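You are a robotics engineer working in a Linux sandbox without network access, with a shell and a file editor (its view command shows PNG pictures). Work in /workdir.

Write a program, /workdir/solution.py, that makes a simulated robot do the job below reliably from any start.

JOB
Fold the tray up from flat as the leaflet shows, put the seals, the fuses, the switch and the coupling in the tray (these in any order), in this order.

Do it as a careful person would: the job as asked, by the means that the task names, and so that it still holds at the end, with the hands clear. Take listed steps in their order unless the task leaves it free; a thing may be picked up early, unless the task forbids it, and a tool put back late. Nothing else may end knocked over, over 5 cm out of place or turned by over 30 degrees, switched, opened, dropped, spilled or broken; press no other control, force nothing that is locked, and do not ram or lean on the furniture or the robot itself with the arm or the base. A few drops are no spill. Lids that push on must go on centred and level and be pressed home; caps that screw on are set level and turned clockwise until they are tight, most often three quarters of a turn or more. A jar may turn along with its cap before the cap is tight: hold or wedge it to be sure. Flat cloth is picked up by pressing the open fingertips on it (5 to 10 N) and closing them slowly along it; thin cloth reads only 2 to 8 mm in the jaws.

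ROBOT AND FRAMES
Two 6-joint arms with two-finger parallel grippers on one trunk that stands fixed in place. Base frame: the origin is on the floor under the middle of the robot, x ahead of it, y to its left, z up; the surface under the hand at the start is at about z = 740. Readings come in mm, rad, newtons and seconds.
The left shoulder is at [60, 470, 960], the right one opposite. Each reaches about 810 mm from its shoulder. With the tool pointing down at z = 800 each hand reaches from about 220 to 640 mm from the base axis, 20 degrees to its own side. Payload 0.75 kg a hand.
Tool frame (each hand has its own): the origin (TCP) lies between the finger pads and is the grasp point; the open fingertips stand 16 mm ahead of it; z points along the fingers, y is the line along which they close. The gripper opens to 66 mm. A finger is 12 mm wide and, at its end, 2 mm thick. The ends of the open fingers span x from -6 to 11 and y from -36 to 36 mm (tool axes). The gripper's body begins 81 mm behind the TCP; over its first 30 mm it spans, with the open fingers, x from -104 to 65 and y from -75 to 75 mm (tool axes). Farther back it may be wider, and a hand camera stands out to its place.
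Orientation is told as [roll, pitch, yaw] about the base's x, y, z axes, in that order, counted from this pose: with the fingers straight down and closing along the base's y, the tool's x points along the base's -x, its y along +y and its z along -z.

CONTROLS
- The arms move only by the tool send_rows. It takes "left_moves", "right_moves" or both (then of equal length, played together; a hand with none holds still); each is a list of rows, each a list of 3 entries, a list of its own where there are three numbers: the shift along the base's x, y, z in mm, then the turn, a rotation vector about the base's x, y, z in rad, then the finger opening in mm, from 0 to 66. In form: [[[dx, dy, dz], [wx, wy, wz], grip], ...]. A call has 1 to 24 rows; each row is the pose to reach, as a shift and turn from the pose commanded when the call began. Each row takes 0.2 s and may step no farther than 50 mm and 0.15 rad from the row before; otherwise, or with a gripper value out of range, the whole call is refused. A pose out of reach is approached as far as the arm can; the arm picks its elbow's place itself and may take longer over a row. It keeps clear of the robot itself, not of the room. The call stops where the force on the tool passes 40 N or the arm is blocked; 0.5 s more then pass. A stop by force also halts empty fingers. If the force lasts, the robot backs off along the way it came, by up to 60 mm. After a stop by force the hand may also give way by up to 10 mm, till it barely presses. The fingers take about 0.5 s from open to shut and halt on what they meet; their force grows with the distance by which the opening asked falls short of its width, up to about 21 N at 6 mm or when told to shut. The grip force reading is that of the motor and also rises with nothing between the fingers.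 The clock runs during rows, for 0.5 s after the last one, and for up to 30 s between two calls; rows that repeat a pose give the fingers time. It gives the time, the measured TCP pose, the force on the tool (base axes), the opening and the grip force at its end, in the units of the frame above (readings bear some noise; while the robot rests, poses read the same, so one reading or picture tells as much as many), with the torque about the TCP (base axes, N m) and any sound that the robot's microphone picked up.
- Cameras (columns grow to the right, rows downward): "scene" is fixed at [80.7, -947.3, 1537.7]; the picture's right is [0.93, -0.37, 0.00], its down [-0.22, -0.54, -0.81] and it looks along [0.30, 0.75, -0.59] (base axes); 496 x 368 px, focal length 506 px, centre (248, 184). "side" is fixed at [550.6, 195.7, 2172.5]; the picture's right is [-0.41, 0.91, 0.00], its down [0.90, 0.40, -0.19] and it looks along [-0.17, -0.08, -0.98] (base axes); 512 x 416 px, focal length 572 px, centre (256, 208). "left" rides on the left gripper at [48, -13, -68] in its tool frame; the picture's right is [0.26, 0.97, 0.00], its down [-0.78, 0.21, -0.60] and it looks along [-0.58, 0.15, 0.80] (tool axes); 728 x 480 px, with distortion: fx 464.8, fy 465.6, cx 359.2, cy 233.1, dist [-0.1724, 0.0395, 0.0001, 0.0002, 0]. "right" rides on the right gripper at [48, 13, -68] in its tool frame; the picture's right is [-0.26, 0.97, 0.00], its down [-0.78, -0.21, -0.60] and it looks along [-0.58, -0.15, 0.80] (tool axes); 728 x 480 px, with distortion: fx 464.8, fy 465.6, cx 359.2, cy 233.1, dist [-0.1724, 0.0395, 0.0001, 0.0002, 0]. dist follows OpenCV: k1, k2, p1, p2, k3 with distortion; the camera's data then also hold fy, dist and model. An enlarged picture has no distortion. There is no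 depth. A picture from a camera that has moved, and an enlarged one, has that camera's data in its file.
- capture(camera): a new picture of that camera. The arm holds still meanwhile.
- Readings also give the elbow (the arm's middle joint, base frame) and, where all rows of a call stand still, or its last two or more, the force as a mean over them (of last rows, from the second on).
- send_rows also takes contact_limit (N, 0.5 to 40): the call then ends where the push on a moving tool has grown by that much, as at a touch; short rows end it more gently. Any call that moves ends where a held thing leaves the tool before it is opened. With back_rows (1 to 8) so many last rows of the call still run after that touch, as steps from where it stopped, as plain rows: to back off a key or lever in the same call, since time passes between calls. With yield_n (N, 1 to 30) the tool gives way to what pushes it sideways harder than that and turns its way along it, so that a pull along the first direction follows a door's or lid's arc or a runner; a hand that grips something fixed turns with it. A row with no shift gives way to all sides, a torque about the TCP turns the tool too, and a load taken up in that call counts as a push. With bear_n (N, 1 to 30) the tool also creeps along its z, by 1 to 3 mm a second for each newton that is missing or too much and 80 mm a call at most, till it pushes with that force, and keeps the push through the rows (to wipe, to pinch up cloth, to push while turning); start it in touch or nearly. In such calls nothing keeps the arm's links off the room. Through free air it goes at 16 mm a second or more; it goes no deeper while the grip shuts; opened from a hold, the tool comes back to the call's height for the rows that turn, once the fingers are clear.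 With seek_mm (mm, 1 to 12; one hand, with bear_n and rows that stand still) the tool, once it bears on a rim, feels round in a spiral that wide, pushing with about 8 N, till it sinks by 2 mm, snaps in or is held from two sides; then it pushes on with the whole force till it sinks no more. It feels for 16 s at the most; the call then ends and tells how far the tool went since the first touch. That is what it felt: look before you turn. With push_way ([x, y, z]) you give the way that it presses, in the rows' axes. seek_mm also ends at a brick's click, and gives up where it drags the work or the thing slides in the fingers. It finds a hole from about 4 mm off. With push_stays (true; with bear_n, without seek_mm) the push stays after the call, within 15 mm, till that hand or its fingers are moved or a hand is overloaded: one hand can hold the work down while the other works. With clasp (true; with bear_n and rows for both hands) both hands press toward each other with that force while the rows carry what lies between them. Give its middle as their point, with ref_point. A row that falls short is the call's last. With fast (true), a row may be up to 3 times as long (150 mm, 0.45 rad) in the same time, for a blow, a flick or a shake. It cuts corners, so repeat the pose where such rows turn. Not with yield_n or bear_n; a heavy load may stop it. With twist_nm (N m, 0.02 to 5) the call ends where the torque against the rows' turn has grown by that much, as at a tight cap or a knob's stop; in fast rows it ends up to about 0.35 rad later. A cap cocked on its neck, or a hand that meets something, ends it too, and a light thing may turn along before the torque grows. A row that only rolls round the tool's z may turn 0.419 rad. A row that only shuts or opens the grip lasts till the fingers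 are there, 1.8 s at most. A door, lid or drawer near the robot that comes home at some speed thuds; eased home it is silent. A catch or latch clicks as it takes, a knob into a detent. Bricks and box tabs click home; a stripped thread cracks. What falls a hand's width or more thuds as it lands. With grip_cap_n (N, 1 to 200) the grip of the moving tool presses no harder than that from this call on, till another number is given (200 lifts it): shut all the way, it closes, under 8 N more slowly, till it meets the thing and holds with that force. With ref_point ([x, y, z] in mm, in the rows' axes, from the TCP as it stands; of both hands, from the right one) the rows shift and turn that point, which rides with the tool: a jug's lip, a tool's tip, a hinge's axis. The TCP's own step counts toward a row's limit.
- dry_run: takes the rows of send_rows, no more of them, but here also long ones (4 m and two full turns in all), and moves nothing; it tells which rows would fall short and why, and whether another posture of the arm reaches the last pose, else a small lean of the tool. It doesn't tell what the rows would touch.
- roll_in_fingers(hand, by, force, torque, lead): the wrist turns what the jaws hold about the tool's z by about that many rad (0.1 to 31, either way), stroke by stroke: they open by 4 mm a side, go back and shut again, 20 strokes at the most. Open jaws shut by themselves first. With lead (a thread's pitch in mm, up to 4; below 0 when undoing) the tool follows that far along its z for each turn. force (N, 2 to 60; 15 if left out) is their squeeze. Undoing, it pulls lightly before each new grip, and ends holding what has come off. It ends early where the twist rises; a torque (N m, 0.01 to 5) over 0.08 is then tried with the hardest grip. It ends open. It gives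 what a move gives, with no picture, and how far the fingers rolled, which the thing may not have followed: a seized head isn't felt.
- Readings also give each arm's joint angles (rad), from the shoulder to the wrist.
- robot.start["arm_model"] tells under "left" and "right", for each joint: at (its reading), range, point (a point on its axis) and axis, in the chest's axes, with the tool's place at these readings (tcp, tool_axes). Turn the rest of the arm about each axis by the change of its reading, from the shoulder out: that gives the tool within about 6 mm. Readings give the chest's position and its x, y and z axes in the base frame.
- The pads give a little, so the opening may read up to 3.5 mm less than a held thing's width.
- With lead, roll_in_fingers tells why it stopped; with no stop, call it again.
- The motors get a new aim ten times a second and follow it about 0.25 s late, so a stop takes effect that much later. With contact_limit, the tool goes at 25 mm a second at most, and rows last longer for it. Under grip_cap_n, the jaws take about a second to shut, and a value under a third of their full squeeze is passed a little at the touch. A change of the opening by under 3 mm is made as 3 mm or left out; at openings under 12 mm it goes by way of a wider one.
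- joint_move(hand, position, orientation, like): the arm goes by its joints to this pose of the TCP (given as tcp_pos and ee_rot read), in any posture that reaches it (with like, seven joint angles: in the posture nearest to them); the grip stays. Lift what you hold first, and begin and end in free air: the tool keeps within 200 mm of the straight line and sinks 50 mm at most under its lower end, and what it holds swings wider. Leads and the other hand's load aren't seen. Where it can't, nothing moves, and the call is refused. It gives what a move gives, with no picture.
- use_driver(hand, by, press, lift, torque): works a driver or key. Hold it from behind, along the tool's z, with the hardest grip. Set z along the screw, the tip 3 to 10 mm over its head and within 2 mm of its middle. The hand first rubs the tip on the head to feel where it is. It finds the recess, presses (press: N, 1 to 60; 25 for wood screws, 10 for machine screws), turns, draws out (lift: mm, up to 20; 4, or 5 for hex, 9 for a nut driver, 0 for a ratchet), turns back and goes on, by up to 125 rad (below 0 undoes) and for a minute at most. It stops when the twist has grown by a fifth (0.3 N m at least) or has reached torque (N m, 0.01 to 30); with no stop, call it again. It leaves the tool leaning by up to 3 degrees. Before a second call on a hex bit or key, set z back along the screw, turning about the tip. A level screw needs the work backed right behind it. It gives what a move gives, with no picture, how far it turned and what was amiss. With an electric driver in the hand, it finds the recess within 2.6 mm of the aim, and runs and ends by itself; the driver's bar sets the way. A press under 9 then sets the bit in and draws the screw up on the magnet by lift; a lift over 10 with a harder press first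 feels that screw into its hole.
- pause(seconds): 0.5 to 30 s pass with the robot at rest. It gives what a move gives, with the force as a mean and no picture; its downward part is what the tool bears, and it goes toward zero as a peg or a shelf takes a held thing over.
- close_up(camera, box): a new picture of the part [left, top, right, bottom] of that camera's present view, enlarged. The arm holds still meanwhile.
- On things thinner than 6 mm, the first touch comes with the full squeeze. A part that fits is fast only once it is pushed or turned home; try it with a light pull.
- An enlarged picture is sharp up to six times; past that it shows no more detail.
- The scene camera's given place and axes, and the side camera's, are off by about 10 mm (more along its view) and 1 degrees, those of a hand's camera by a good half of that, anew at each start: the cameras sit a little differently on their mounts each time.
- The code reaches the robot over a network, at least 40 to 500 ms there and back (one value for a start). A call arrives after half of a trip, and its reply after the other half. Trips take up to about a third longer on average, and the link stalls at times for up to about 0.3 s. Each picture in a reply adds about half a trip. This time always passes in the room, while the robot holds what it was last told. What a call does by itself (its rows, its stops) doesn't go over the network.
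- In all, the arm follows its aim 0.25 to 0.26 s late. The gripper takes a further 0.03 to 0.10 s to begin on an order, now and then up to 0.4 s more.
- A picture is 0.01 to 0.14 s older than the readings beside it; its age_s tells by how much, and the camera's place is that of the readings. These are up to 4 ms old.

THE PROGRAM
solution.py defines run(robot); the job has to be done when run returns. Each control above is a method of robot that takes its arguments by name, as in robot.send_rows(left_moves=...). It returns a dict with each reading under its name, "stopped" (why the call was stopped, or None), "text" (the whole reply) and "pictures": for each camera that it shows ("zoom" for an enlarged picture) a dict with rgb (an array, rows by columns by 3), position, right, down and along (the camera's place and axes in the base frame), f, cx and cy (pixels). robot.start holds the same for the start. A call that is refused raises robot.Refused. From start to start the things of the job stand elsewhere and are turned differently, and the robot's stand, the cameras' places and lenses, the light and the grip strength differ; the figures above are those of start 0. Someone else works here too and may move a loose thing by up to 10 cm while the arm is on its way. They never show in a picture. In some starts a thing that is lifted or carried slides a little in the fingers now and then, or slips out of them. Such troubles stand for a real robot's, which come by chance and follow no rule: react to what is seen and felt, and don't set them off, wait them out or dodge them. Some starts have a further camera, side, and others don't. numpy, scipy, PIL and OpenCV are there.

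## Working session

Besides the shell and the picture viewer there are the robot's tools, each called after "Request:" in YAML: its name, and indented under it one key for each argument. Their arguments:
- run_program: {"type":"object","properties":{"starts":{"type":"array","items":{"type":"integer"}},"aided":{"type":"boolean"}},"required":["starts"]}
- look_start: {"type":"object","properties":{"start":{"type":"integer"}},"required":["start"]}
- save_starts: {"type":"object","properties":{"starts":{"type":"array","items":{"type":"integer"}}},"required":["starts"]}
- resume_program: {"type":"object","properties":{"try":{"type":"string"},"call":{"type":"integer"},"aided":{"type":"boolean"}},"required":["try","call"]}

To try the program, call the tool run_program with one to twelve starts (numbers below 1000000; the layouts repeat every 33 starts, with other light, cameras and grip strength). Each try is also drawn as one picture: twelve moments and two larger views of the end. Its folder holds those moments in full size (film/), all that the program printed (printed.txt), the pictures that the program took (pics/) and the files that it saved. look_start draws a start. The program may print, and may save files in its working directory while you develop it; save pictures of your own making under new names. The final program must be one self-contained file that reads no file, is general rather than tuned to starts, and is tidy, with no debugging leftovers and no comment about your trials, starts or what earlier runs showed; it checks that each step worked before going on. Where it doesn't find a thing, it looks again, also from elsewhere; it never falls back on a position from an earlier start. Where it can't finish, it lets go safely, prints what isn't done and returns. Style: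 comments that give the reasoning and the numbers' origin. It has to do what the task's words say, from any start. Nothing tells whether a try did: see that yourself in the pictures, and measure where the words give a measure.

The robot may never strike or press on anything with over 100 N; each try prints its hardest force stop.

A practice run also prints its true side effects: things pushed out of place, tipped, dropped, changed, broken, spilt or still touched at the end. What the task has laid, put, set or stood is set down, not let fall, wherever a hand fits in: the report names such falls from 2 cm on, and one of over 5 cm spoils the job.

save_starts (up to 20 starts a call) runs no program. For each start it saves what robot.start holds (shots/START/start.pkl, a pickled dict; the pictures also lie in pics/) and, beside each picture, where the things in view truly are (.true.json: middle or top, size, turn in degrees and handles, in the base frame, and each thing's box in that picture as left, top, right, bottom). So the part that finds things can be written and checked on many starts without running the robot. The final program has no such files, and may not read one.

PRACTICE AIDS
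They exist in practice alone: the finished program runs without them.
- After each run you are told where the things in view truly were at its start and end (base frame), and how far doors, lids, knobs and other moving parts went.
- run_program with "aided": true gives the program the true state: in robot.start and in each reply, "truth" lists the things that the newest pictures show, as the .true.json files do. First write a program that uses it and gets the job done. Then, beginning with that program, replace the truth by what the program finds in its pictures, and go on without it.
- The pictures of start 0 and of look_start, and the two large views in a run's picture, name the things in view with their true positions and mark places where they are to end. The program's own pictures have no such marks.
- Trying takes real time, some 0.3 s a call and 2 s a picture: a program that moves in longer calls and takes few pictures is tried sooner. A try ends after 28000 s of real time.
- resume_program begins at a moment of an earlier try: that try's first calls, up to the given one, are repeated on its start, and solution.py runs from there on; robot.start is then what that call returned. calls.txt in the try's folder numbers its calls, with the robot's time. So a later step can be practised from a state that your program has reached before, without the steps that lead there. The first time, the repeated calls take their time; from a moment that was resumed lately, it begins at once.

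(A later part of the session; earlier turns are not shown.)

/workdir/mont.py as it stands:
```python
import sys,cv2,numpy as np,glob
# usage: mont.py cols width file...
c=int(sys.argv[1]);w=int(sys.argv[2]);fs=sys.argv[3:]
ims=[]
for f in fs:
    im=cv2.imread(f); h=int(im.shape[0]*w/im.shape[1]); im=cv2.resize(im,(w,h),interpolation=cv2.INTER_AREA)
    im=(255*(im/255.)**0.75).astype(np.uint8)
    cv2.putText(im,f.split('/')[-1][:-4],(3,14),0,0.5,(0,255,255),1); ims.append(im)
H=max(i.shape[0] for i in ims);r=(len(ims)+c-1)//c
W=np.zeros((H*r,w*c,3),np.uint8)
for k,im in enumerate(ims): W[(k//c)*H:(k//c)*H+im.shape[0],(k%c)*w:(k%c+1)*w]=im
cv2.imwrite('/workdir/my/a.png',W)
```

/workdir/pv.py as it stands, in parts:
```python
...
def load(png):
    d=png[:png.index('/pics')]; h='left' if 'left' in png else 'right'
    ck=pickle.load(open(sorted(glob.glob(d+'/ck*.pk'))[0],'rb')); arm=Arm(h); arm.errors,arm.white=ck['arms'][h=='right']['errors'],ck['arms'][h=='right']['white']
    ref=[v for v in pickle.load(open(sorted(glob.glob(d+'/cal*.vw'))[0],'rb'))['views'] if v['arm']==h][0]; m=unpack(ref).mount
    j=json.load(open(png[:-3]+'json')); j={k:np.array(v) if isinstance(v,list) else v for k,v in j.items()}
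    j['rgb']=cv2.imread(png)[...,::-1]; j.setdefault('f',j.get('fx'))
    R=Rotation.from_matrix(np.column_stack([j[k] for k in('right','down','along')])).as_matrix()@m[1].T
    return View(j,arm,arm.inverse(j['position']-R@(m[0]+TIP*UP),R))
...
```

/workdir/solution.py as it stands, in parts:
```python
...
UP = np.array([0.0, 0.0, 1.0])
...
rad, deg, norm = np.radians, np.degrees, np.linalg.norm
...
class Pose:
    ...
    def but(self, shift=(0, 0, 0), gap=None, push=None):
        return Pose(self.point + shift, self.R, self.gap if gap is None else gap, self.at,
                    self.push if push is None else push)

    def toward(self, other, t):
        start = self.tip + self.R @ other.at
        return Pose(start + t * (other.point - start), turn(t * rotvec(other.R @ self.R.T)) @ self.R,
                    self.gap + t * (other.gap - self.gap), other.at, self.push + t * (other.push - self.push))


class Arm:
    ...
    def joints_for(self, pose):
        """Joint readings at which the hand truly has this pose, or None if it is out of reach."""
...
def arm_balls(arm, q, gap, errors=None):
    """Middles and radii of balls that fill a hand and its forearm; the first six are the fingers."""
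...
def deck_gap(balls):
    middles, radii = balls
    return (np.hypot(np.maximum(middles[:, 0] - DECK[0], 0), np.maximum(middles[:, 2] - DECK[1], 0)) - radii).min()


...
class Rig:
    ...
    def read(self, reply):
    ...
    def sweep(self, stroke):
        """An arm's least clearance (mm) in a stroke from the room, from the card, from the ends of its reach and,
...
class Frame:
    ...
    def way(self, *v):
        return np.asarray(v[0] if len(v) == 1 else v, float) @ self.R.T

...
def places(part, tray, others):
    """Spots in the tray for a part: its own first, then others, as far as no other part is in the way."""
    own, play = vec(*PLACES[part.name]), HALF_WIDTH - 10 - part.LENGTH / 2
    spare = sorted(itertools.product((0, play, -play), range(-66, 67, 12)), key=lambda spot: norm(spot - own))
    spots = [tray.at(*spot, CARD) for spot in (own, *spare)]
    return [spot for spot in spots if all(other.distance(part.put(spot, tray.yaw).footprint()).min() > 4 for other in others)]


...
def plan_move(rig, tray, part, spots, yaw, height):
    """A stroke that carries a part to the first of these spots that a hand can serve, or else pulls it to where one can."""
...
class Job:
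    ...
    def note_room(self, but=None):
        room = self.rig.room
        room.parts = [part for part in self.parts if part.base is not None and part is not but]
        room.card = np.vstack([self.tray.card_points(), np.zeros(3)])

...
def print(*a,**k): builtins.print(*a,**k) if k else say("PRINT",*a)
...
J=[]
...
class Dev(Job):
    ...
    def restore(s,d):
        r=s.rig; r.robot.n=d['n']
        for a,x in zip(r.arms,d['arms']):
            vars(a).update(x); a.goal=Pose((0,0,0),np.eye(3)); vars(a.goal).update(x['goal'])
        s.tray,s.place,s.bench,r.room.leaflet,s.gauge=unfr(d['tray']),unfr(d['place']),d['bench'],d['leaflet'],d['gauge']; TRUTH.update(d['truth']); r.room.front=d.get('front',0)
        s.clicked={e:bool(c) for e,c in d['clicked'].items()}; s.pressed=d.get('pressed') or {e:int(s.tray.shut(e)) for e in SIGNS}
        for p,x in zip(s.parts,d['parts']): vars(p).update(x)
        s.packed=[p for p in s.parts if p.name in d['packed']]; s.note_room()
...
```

```bash
cd /workdir && cat > pk.py <<'EOF'
import pickle,sys,glob,re,json
exec(open('/workdir/solution.py').read()); print=builtins.print
def job_at(f):
    class R: start=pickle.load(open('/workdir/shots/0/start.pkl','rb')); n=0; t=0
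    j=Dev(R); J.append(j); j.restore(pickle.load(open(f,'rb')))
    for a in j.rig.arms: a.q=a.goal_q
    return j
EOF
cat > t.py <<'EOF'
from pk import *
j=job_at('runs/079_start67/ck526.pk'); p=j.parts[2]; print(p.base,deg(p.yaw))
for doubt in(0,1):
    j.rig.doubt=doubt; j.note_room(but=p); s=plan_move(j.rig,j.tray,p,places(p,j.tray,j.packed),j.tray.yaw,72); a=s.arm
    print(s.pick.R,s.spin,j.rig.sweep(s))
    for k in [s.keys[0],s.way[0],s.way[0].toward(s.pick.but(24*UP),.5),s.pick.but(24*UP),s.pick]:
        q=a.joints_for(k); b=arm_balls(a,q,k.gap,np.zeros(18)); d=np.hypot(*(b[0]-a.shoulder)[:16,:2].T)-b[1][:16]; i=d.argmin()
        print(k.tip,np.round(q,2).tolist(),'deck %.0f'%deck_gap(b),'column %.0f'%d[i],i,b[0][i])
EOF
python3 t.py; python3 mont.py 1 700 runs/079_start67/film/$(ls runs/079_start67/film | grep scene | tail -2 | head -1) 2>/dev/null; ls runs/079_start67/film | head -20
```

```text
[ 239.6 -372.3  740. ] 38.04311433409977
[[ 0.8  0.6  0. ]
 [ 0.6 -0.8  0. ]
 [ 0.   0.  -1. ]] 2.5090024580851127 2.094982365769482
[ 269.9 -348.6  865. ] [0.5, -0.18, 2.41, 0.03, 0.97, 3.01] deck 71 column 124 10 [ 196.3 -403.6  991.9]
[ 236.5 -374.8  819. ] [0.47, -0.17, 2.62, 0.03, 0.75, 2.98] deck 25 column 82 10 [ 162.2 -429.   946. ]
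[ 236.5 -374.8  795. ] [0.47, -0.07, 2.64, 0.03, 0.63, 2.98] deck 17 column 82 10 [ 162.2 -429.1  922.1]
[ 236.5 -374.8  771. ] [0.47, 0.04, 2.66, 0.03, 0.51, 2.98] deck 8 column 82 10 [ 162.2 -429.3  898.2]
[ 236.5 -374.8  747. ] [0.47, 0.15, 2.67, 0.03, 0.38, 2.98] deck 6 column 82 10 [ 162.3 -429.5  874.3]
[[ 0.8  0.6  0. ]
 [ 0.6 -0.8  0. ]
 [ 0.   0.  -1. ]] 2.5090024580851127 2.094982365769482
[ 269.9 -348.6  865. ] [0.5, -0.18, 2.41, 0.03, 0.97, 3.01] deck 71 column 124 10 [ 196.3 -403.6  991.9]
[ 236.5 -374.8  819. ] [0.47, -0.17, 2.62, 0.03, 0.75, 2.98] deck 25 column 82 10 [ 162.2 -429.   946. ]
[ 236.5 -374.8  795. ] [0.47, -0.07, 2.64, 0.03, 0.63, 2.98] deck 17 column 82 10 [ 162.2 -429.1  922.1]
[ 236.5 -374.8  771. ] [0.47, 0.04, 2.66, 0.03, 0.51, 2.98] deck 8 column 82 10 [ 162.2 -429.3  898.2]
[ 236.5 -374.8  747. ] [0.47, 0.15, 2.67, 0.03, 0.38, 2.98] deck 6 column 82 10 [ 162.3 -429.5  874.3]
00_0s.png
01_43s.png
02_101s.png
03_150s.png
04_213s.png
05_296s.png
06_462s.png
07_643s.png
08_798s.png
09_934s.png
10_1151s.png
11_1282s.png
```

```bash
cd /workdir && cat > t.py <<'EOF'
import cv2,json,numpy as np
out=[]
for cam,box in(('scene',(150,180,496,368)),('side',(0,0,512,416))):
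    im=cv2.imread('shots/0/pics/000_%s.png'%cam); j=json.load(open('shots/0/pics/000_%s.json'%cam)); S=3
    im=(255*(im/255.)**.55).astype(np.uint8); im=cv2.resize(im,None,fx=S,fy=S,interpolation=cv2.INTER_CUBIC)
    def px(p):
        d=np.array(p)-j['position']; z=d@j['along']; return tuple(int(v*S) for v in(j['cx']+j['f']*(d@j['right'])/z,j['cy']+j['f']*(d@j['down'])/z))
    for s in(1,-1):
      for z,c in((835,(0,255,0)),(910,(0,0,255))):
        P=[(160,s*370,z),(160,s*570,z),(-40,s*570,z),(-40,s*370,z)]
        for a,b in zip(P,P[1:]+P[:1]): cv2.line(im,px(a),px(b),c,1)
    u,v=px((60,-470,880)); r=330 if cam=='scene' else 260
    im=cv2.copyMakeBorder(im,r,r,r,r,0); out.append(cv2.resize(im[v:v+2*r,u:u+2*r],(560,560)))
cv2.imwrite('my/a.png',np.hstack(out))
EOF
python3 t.py
```

```text
(no output)
```

View /workdir/my/a.png

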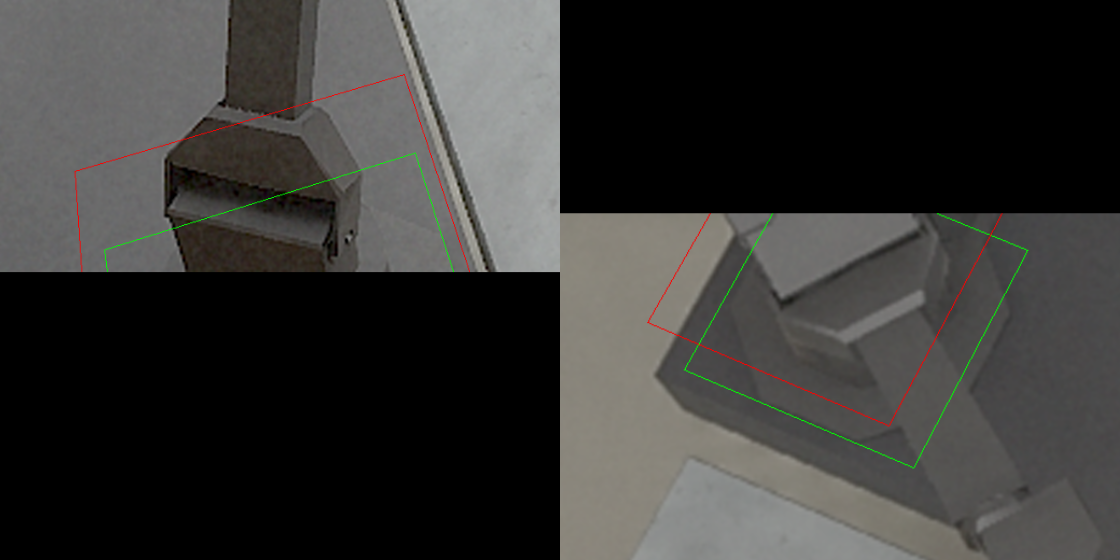

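```bash
cd /workdir && ls && wc -l src/*.py && cat src/25_room.py
```

```text
__pycache__
a1.py
a2.py
a3.py
a4.py
a5.py
a6.py
a7.py
a8.py
b.sh
brief.py
c1.py
c2.py
c3.py
c4.py
c5.py
c6.py
d1.py
d10.py
d2.py
d3.py
d4.py
d5.py
d6.py
d7.py
d8.py
d9.py
e.py
ed.py
f1.py
f2.py
g1.py
g2.py
g3.py
g4.py
g5.py
g6.py
g7.py
g8.py
kin.py
last.sh
lay.py
leaf33.pkl
lib0.py
log.txt
mock.py
mont.py
my
off.py
p1.py
pics
pk.py
pv.py
runs
shots
sk.py
solution.py
src
src_ctx10
src_ctx5
src_ctx6
src_ctx9
start0
t.py
top.py
truth33.pkl
vis.py
    69 src/10_math.py
   119 src/20_arm.py
    47 src/25_room.py
   224 src/30_rig.py
   100 src/35_tray.py
   257 src/40_vision.py
   149 src/45_things.py
    46 src/50_survey.py
   132 src/55_track.py
   491 src/60_fold.py
   146 src/65_plan.py
   128 src/70_parts.py
   229 src/80_job.py
    11 src/90_run.py
    49 src/dev.py
  2197 total
# ---------------------------------------------------------------- clearance

# A hand as balls (x, y, z, radius; tool axes from the fingertips): the rail, the bracket that stands
# out to x = -104, the hand camera, the body up to the wrist.
HAND_BALLS = np.array([(0, y, -113, 20) for y in (-57, -28, 28, 57)]
                      + [(-85, 0, -122, 28), (-45, 0, -122, 28), (48, 0, -100, 24),
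                         (0, 0, -140, 42), (0, 0, -180, 35), (0, 0, -216, 35)], float)
DECK = vec(182, 835)  # the robot's own deck reaches to this x and z


def arm_balls(arm, q, gap, errors=None):
    """Middles and radii of balls that fill a hand and its forearm; the first six are the fingers."""
    tip, R = arm.true_tool(q, errors)
    fingers = [(3, s * (gap / 2 + 0.2 * d), -d, 5 + 0.2 * d) for s in (1, -1) for d in (25, 50, 75)]
    balls = np.vstack([fingers, HAND_BALLS])
    middles = tip + balls[:, :3] @ R.T
    elbow = arm.shoulder + rot_z(-arm.side * q[0]) @ rot_y(q[1]) @ ELBOW
    forearm = middles[-1] + np.outer((0.2, 0.4, 0.6, 0.8), elbow - middles[-1])
    return np.vstack([middles, forearm]), np.r_[balls[:, 3], [32] * 4]


def ball_gap(a, b):
    return (norm(a[0][:, None] - b[0], axis=2) - a[1][:, None] - b[1]).min()


def deck_gap(balls):
    middles, radii = balls
    return (np.hypot(np.maximum(middles[:, 0] - DECK[0], 0), np.maximum(middles[:, 2] - DECK[1], 0)) - radii).min()


class Room:
    """What the hands keep clear of: bench, deck, leaflet and the loose parts."""

    def __init__(self):
        self.leaflet = None   # middle of its lower edge, and its axes: along that edge, up the sheet, out of it
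        self.front = 0.0      # x of the bench's front edge
        self.parts = []
        self.card = np.zeros((1, 3))   # points on what stands up of the tray, for the ways between strokes

    def gap(self, balls):
        middles, radii = balls
        gaps = [middles[6:, 2] - radii[6:] - TABLE, deck_gap(balls)]
        if self.leaflet is not None:
            p = (middles - self.leaflet[0]) @ self.leaflet[1]
            gaps.append(norm(p - np.clip(p, (-210, 0, -150), (210, 297, 0)), axis=1) - radii)
        gaps += [part.distance(middles) - radii for part in self.parts]
        return min(g.min() for g in gaps)
```

```bash
cd /workdir && cat src/10_math.py src/20_arm.py src/30_rig.py
```

```text
import contextlib
import copy
import functools
import itertools

import cv2
import numpy as np
from scipy.ndimage import map_coordinates
from scipy.optimize import least_squares
from scipy.spatial.transform import Rotation

# ---------------------------------------------------------------- geometry

TABLE = 740.0
UP = np.array([0.0, 0.0, 1.0])
FINGERS_DOWN = np.diag([-1.0, 1.0, -1.0])  # the tool's axes at roll = pitch = yaw = 0
rad, deg, norm = np.radians, np.degrees, np.linalg.norm


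class Failed(Exception):
    """A step could not be done."""


class OutOfReach(Failed):
    """No stroke serves a part; nothing has been touched."""


def vec(*v):
    return np.array(v, float)


def unit(v):
    return np.asarray(v, float) / norm(v)


def turn(rotvec):
    return cv2.Rodrigues(np.asarray(rotvec, float))[0]


def rotvec(R):
    return Rotation.from_matrix(R).as_rotvec()


def rot_x(a):
    c, s = np.cos(a), np.sin(a)
    return np.array([[1, 0, 0], [0, c, -s], [0, s, c]])


def rot_y(a):
    c, s = np.cos(a), np.sin(a)
    return np.array([[c, 0, s], [0, 1, 0], [-s, 0, c]])


def rot_z(a):
    c, s = np.cos(a), np.sin(a)
    return np.array([[c, -s, 0], [s, c, 0], [0, 0, 1]])


def wrap(a, period=2 * np.pi):
    return (a + period / 2) % period - period / 2


def tool_axes(along, x_hint):
    """Tool orientation whose fingers point `along` and whose x is nearest to `x_hint`."""
    z = unit(along)
    x = unit(np.asarray(x_hint, float) - z * (z @ x_hint))
    return np.column_stack([x, np.cross(z, x), z])


# ---------------------------------------------------------------- the arms

# Link sizes as robot.start["arm_model"] gives them; the fingertips stand 16 mm ahead of the TCP.
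ELBOW = vec(59.55, 0, 300)
UPPER_ARM, ELBOW_BEND = norm(ELBOW), np.arctan2(ELBOW[0], ELBOW[2])
FOREARM, HAND, TIP = 300.0, 199.7, 16.0
JOINT_LOW = vec(-3.0, -1.75, 0.45, -2.2, 0.2, -3.0)    # ranges, less a stretched elbow or wrist
JOINT_HIGH = vec(3.0, 1.15, 3.05, 2.2, 2.14, 3.0)
STIFFNESS = vec(145, 200, 360, 55, 110, 30) * 1000     # N mm per rad, from pressing on the bench


class Pose:
    """Where a hand is to be: the point `at` (tool axes, from the middle of the fingertips) goes to
    `point`; `push` is the force (N) that it is to put on what it touches there."""

    def __init__(self, point, R, gap=0.0, at=(0, 0, 0), push=(0, 0, 0)):
        self.R, self.gap, self.at = R, float(np.clip(gap, 0, 66)), vec(*at)
        self.point, self.push = vec(*point), vec(*push)

    @property
    def tip(self):
        return self.point - self.R @ self.at

    def but(self, shift=(0, 0, 0), gap=None, push=None):
        return Pose(self.point + shift, self.R, self.gap if gap is None else gap, self.at,
                    self.push if push is None else push)

    def toward(self, other, t):
        start = self.tip + self.R @ other.at
        return Pose(start + t * (other.point - start), turn(t * rotvec(other.R @ self.R.T)) @ self.R,
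                    self.gap + t * (other.gap - self.gap), other.at, self.push + t * (other.push - self.push))


class Arm:
    """One arm: its kinematics, its calibration and what its motors were last told."""

    def __init__(self, name):
        self.name = name
        self.side = 1 if name == "left" else -1
        self.shoulder = vec(60, 470 * self.side, 960)
        # Errors found by calibration: joint zeros (6), the hand camera's shift and turn on its
        # mount (3 + 3), and the shift and turn of the whole arm (3 + 3).
        self.errors = np.zeros(18)
        self.q = self.aim = self.goal = self.goal_q = self.lag = None
        self.gap, self.force, self.white = 66.0, 0.0, None

    def forward(self, q):
        """TCP and tool axes as the robot itself reckons them from joint angles."""
        m = -self.side
        R = rot_z(m * q[0]) @ rot_y(q[1])
        p = self.shoulder + R @ ELBOW
        R = R @ rot_y(q[2])
        p = p + R[:, 2] * FOREARM
        R = R @ rot_z(m * q[3]) @ rot_y(q[4]) @ rot_z(m * q[5])
        return p + R[:, 2] * HAND, R

    def inverse(self, p, R):
        """Joint angles for a TCP pose (elbow up, wrist bent down), or None."""
        m = -self.side
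        w = p - R[:, 2] * HAND - self.shoulder
        c = (w @ w - UPPER_ARM ** 2 - FOREARM ** 2) / (2 * UPPER_ARM * FOREARM)
        if abs(c) > 1:
            return None
        bend, azimuth = np.arccos(c), np.arctan2(w[1], w[0])
        lean = np.arctan2(np.hypot(w[0], w[1]), w[2]) - np.arctan2(FOREARM * np.sin(bend), UPPER_ARM + FOREARM * c)
        M = (rot_z(azimuth) @ rot_y(lean + bend)).T @ R
        return vec(m * azimuth, lean - ELBOW_BEND, bend + ELBOW_BEND, m * np.arctan2(M[1, 2], M[0, 2]),
                   np.arccos(np.clip(M[2, 2], -1, 1)), m * np.arctan2(M[2, 1], -M[2, 0]))

    def true_tool(self, q=None, errors=None):
        """Where the middle of the fingertips truly is, and the tool's true axes."""
        e = self.errors if errors is None else errors
        p, R = self.forward((self.q if q is None else q) + e[:6])
        B = turn(e[15:18])
        return self.shoulder + e[12:15] + B @ (p + R[:, 2] * TIP - self.shoulder), B @ R

    def joints_for(self, pose):
        """Joint readings at which the hand truly has this pose, or None if it is out of reach."""
        e = self.errors
        B = turn(-e[15:18])
        R = B @ pose.R
        q = self.inverse(self.shoulder + B @ (pose.tip - e[12:15] - self.shoulder) - R[:, 2] * TIP, R)
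        if q is None or (q < JOINT_LOW).any() or (q > JOINT_HIGH).any():
            return None
        return q - e[:6]

    def where(self, at=(0, 0, 0)):
        tip, R = self.true_tool()
        return tip + R @ at

    def slack(self, q):
        """How far the aim must lead each joint to move it backward and forward. Friction makes this
        dead band; at shoulder and elbow it is lopsided, as gravity helps one way."""
        reach = np.sin(q[1] + ELBOW_BEND)
        return (vec(-3.3, -22.6 - 33 * reach, -12.5, -3.5, -4, -3.5) / 1000,
                vec(3.3, 2.1 - 7 * reach, 2.1, 3.5, 4.5, 3.5) / 1000)

    def give(self, q, pose):
        """How far the aim must lie beyond each joint for the hand to push with pose.push."""
        if not pose.push.any():
            return np.zeros(6)
        points = [p + R @ (pose.at + TIP * UP) for p, R in map(self.forward, q + np.vstack([np.zeros(6), 1e-5 * np.eye(6)]))]
        return (np.array(points[1:]) - points[0]) / 1e-5 @ pose.push / STIFFNESS

    def aims_along(self, poses):
        """Motor aims that take the joints through these poses in spite of their friction."""
        aims, q, lag, give = [], self.goal_q, self.lag, self.give(self.goal_q, self.goal)
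        for pose in poses:
            new = self.joints_for(pose)
            if new is None:
                raise Failed(f"the {self.name} hand can't reach {pose.tip.round()}")
            # The lead swings over to the other side of the band within 1/12 of the band's width.
            new_give = self.give(new, pose)
            lag = np.clip(lag + 12 * (new - q + new_give - give), *self.slack(new))
            q, give = new, new_give
            aims.append((q + lag + give, pose, q, lag))
        return aims


GLIDE_STEP = vec(0.07, 0.06, 0.07, 0.12, 0.1, 0.13)  # rad a row
AMPLE = 20.0                                        # mm of clearance past which more is no better


def rest_pose(arm):
    return Pose((310, 330 * arm.side, 910), rot_z(-0.5 * arm.side) @ FINGERS_DOWN, 66)


class Rig:
    """The robot, moved in true coordinates."""

    def __init__(self, robot):
        self.robot = robot
        self.left, self.right = self.arms = Arm("left"), Arm("right")
        self.clicks, self.room = 0, Room()
        self.doubt, self.chance = 0, np.random.default_rng(0)   # doubt: how often running a step has come to nothing
        self.read(robot.start)

    def call(self, control, **arguments):
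        try:
            reply = self.read(getattr(self.robot, control)(**arguments))
        except self.robot.Refused as refusal:
            raise Failed(f"{control} was refused: {refusal}")
        self.clicks += sum(line.count("click") for line in reply["text"].splitlines() if line.startswith("heard"))
        return reply

    def read(self, reply):
        for arm in self.arms:
            # The TCP reading is less noisy than the joints' own.
            R = Rotation.from_euler("xyz", reply[arm.name + "_ee_rot"]).as_matrix() @ FINGERS_DOWN
            joints = np.delete(reply[arm.name + "_joint angles"], 2)
            q = arm.inverse(vec(*reply[arm.name + "_tcp_pos"]), R)
            arm.q = q if q is not None and abs(q - joints).max() < 0.02 else joints
            arm.gap, arm.force = reply[arm.name + "_finger_gap"], norm(reply[arm.name + "_wrist_force"])
        return reply

    def jump(self, arm, pose):
        """Move by the joints through free air. This also makes the motors' aim known exactly."""
        q = arm.joints_for(pose)
        if q is None:
            raise Failed(f"the {arm.name} hand can't reach {pose.tip.round()}")
        p, R = arm.forward(q)
        self.call("joint_move", hand=arm.name, position=p.tolist(), like=np.insert(q, 2, 0).tolist(),
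                  orientation=Rotation.from_matrix(R @ FINGERS_DOWN).as_euler("xyz").tolist())
        self.resync(arm, q, pose.gap)

    def resync(self, arm, aim, gap):
        """Go on from where the arm has truly got to."""
        arm.aim, arm.goal_q, arm.lag = aim, arm.q, np.clip(aim - arm.q, *arm.slack(arm.q))
        arm.goal = Pose(*arm.true_tool(), gap)

    def move(self, ways, step=25.0, **options):
        """Take each arm through its list of poses, `step` mm a row; the n-th poses are reached
        together."""
        ways = {arm: way if isinstance(way, list) else [way] for arm, way in ways.items()}
        fine = {arm: [] for arm in ways}
        for i in range(max(map(len, ways.values()))):
            legs = {arm: (fine[arm][-1] if fine[arm] else arm.goal, way[min(i, len(way) - 1)])
                    for arm, way in ways.items()}
            # A turn counts as the arc that it makes 220 mm out, about the hand's length.
            size = max(max(norm(b.tip - a.tip), 220 * norm(rotvec(b.R @ a.R.T))) for a, b in legs.values())
            n = max(1, int(np.ceil(size / step - 1e-6)))
            for arm, (a, b) in legs.items():
                fine[arm] += [a.toward(b, k / n) for k in range(1, n + 1)]
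        self.play({arm: arm.aims_along(poses) for arm, poses in fine.items()}, **options)

    def glide(self, goals):
        """Take hands through free air to their poses, evenly in the joints."""
        ways = {}
        for arm, pose in goals.items():
            q = arm.joints_for(pose)
            if q is None:
                raise Failed(f"the {arm.name} hand can't reach {pose.tip.round()}")
            ways[arm] = arm.goal_q, q
        n = max(2, int(np.ceil(max(abs((b - a) / GLIDE_STEP).max() for a, b in ways.values()))))
        self.play({arm: arm.aims_along([Pose(*arm.true_tool(a + (b - a) * k / n), goals[arm].gap) for k in range(1, n)]
                                       + [goals[arm]]) for arm, (a, b) in ways.items()})

    def play(self, aims, **options):
        rows = []
        last = {arm: arm.aim for arm in aims}
        for i in range(len(next(iter(aims.values())))):
            parts = 1  # a row may step 50 mm and 0.15 rad at most
            for arm in aims:
                (p, R), (p2, R2) = arm.forward(last[arm]), arm.forward(aims[arm][i][0])
                parts = max(parts, int(max(norm(p2 - p) / 45, norm(rotvec(R2 @ R.T)) / 0.14)) + 1)
            rows += [{arm: (last[arm] + (aims[arm][i][0] - last[arm]) * k / parts, *aims[arm][i][1:]) for arm in aims}
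                     for k in range(1, parts + 1)]
            last = {arm: aims[arm][i][0] for arm in aims}
        for i in range(0, len(rows), 24):
            batch, moves = rows[i:i + 24], {}
            for arm in aims:
                p0, R0 = arm.forward(arm.aim)
                moves[arm.name + "_moves"] = [[(p - p0).tolist(), rotvec(R @ R0.T).tolist(), row[arm][1].gap]
                                              for row in batch for p, R in [arm.forward(row[arm][0])]]
            reply = self.call("send_rows", **moves, **options)
            for arm in aims:
                arm.aim, arm.goal, arm.goal_q, arm.lag = batch[-1][arm]
            if reply["stopped"]:
                for arm in self.arms:   # a stop leaves the motors aiming at about where the joints are
                    self.resync(arm, arm.q, arm.goal.gap)
                raise Failed(reply["stopped"])
            if "out of reach" in reply["text"]:
                raise Failed("a move was cut short")

    def shift(self, arm, by, gap, **options):
        """Set the jaws, then shift a hand from wherever its motors now aim."""
        n = min(21, int(norm(by) / 12) + 1)
        rows = [[(by * max(k, 0) / n).tolist(), [0, 0, 0], float(gap)] for k in range(-2, n + 1)]
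        self.call("send_rows", **{arm.name + "_moves": rows}, **options)

    def withdraw(self):
        """After a stop the motors' aim isn't known exactly: let go, draw both hands straight out, and start afresh.
        A hand that is free goes first, then one that only presses; each leaves room for the other."""
        for arm in sorted(self.arms, key=lambda arm: (arm.where()[2] < TABLE + 70, arm.gap)):
            for _ in range(3):
                tip, R = arm.true_tool()
                way = unit(UP - R[:, 2])
                if tip[2] < TABLE + 115:
                    self.shift(arm, way * (TABLE + 135 - tip[2]) / way[2], min(66, arm.gap + 14))
            if arm.where()[2] > TABLE + 100 and ball_gap(*(arm_balls(each, each.q, 66) for each in self.arms)) < 50:
                self.shift(arm, vec(0, 70 * arm.side, 0), arm.gap)
        for arm in self.arms:
            self.resync(arm, arm.q, arm.gap)
        for arm in self.arms:
            poses = [arm.goal.but(shift) for shift in ((0, 0, 15), (25, 0, 15), (-25, 25 * arm.side, 15), (0, 40 * arm.side, 30))]
            for pose in sorted(poses, key=lambda pose: -min(self.clearance(arm, pose), 5)):
                with contextlib.suppress(Failed):
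                    self.jump(arm, pose)
                    break
        self.rest()

    def rest(self, arms=None):
        """The hand that is farther out on its own side goes first."""
        for arm in sorted(arms or self.arms, key=lambda arm: -arm.side * arm.goal.tip[1]):
            if norm(arm.goal.tip - rest_pose(arm).tip) > 1:
                self.travel(arm, rest_pose(arm))

    def settle(self, arm, within=0.7, tries=3, axes=(0, 1, 2)):
        """Nudge a hand in free air till it is where it was sent."""
        for _ in range(tries):
            if norm((arm.where(arm.goal.at) - arm.goal.point)[list(axes)]) < within:
                break
            miss = arm.goal_q - arm.q
            low, high = arm.slack(arm.q)
            # A joint that has to go on is led by what it lacks; one that has to go back crosses the band.
            lead = arm.aim - arm.q
            lag = np.where(miss > 0, np.maximum(lead, high), np.minimum(lead, low))
            lag = np.where(abs(miss) < 0.0008, arm.aim - arm.goal_q, lag)
            self.play({arm: [(arm.goal_q + lag, arm.goal, arm.goal_q, lag)]})

    def other(self, arm):
        return self.right if arm is self.left else self.left

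    def clearance(self, arm, pose):
        """How far (mm) an arm in this pose is from the room and the other arm."""
        q, other = arm.joints_for(pose), self.other(arm)
        if q is None:
            return -np.inf
        balls = arm_balls(arm, q, pose.gap)
        return min(self.room.gap(balls), ball_gap(balls, arm_balls(other, other.goal_q, other.goal.gap)))

    def sweep(self, stroke):
        """An arm's least clearance (mm) in a stroke from the room, from the card, from the ends of its reach and,
        where it presses, from the bench's edge; none if a pose is out of reach or a joint would have to unwind. Notes the balls that the arm fills."""
        arm = stroke.arm
        joints = [arm.joints_for(pose) for pose in stroke.keys]
        if any(q is None for q in joints) or abs(np.diff(joints, axis=0)).max() > 2:
            return -np.inf
        balls = [arm_balls(arm, q, pose.gap) for q, pose in zip(joints, stroke.keys)]
        spare = min(min(self.room.gap(b), 600 - norm(b[0][15] - arm.shoulder), 100 * (q[4] - 0.15),
                        100 * (JOINT_HIGH - q).min() + 5, 100 * (q - JOINT_LOW)[[0, 1, 3, 5]].min() + 5)
                    for b, q in zip(balls, joints))
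        # The robot cuts a move short where the motors' aim, as it reckons it, comes near the deck.
        spare = min([spare] + [deck_gap(arm_balls(arm, q + arm.give(q, pose), pose.gap, np.zeros(18))) - 4
                               for q, pose in zip(joints, stroke.keys)])
        spare = min([spare] + [pose.point[0] - self.room.front - 15 for pose in stroke.keys if pose.push[2] < -10])
        first = 6 if stroke.touches else 0
        for (middles, radii), card in zip(balls, stroke.card):
            if len(card):
                spare = min(spare, 4 + ball_gap((middles[first:], radii[first:]), (card, 0)))
        stroke.balls = np.vstack([b[0] for b in balls]), np.concatenate([b[1] for b in balls])
        return spare

    def choose(self, *option_lists):
        """From each list of strokes (one list a hand) take the one that has most clearance and least
        cost; in doubt, with some chance in it, so that a retry goes another way. Returns the score and the strokes."""
        for stroke in itertools.chain(*option_lists):
            stroke.cost += 4 * self.doubt * self.chance.random()
        lists = [[(stroke, min(spare, AMPLE)) for stroke in options for spare in [self.sweep(stroke)] if spare > 0]
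                 for options in option_lists]
        best = -np.inf, None
        for picks in itertools.product(*lists):
            strokes, spares = zip(*picks)
            spare, cost = min(spares), sum(stroke.cost for stroke in strokes)
            if len(strokes) == 2 and spare - cost > best[0]:
                spare = min(spare, ball_gap(strokes[0].balls, strokes[1].balls))
            if spare > 0 and spare - cost > best[0]:
                best = spare - cost, strokes
        return best

    def travel(self, arm, pose):
        """Take a hand through free air to a pose, round its own side if the direct way is too close."""
        other = self.other(arm)
        fixed = arm_balls(other, other.goal_q, other.goal.gap)

        def spare(way):
            joints = [arm.goal_q] + [arm.joints_for(p) for p in way]
            if any(q is None for q in joints):
                return -np.inf
            balls = [arm_balls(arm, a + (b - a) * t, 66) for a, b in zip(joints, joints[1:]) for t in np.arange(1, 10) / 10]
            return min(min(self.room.gap(b), ball_gap(b, fixed), ball_gap(b, (self.room.card, 22)), b[0][:6, 2].min() - TABLE - 65, 12)
                       for b in balls)
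        ways = [[pose]]
        for aside in (vec(0, 0, 60), vec(-25, 110 * arm.side, 40)):
            ways += [[pose.but(aside), pose], [arm.goal.but(aside), pose], [arm.goal.but(aside), pose.but(aside), pose]]
        ways += [[arm.goal.but(aside), rest_pose(arm), pose.but(aside), pose], [rest_pose(arm), pose]]
        for stop in max(ways, key=spare):
            self.glide({arm: stop})

    def look(self, arm):
        return View(self.robot.capture(camera=arm.name)["pictures"][arm.name], arm, arm.q)
```

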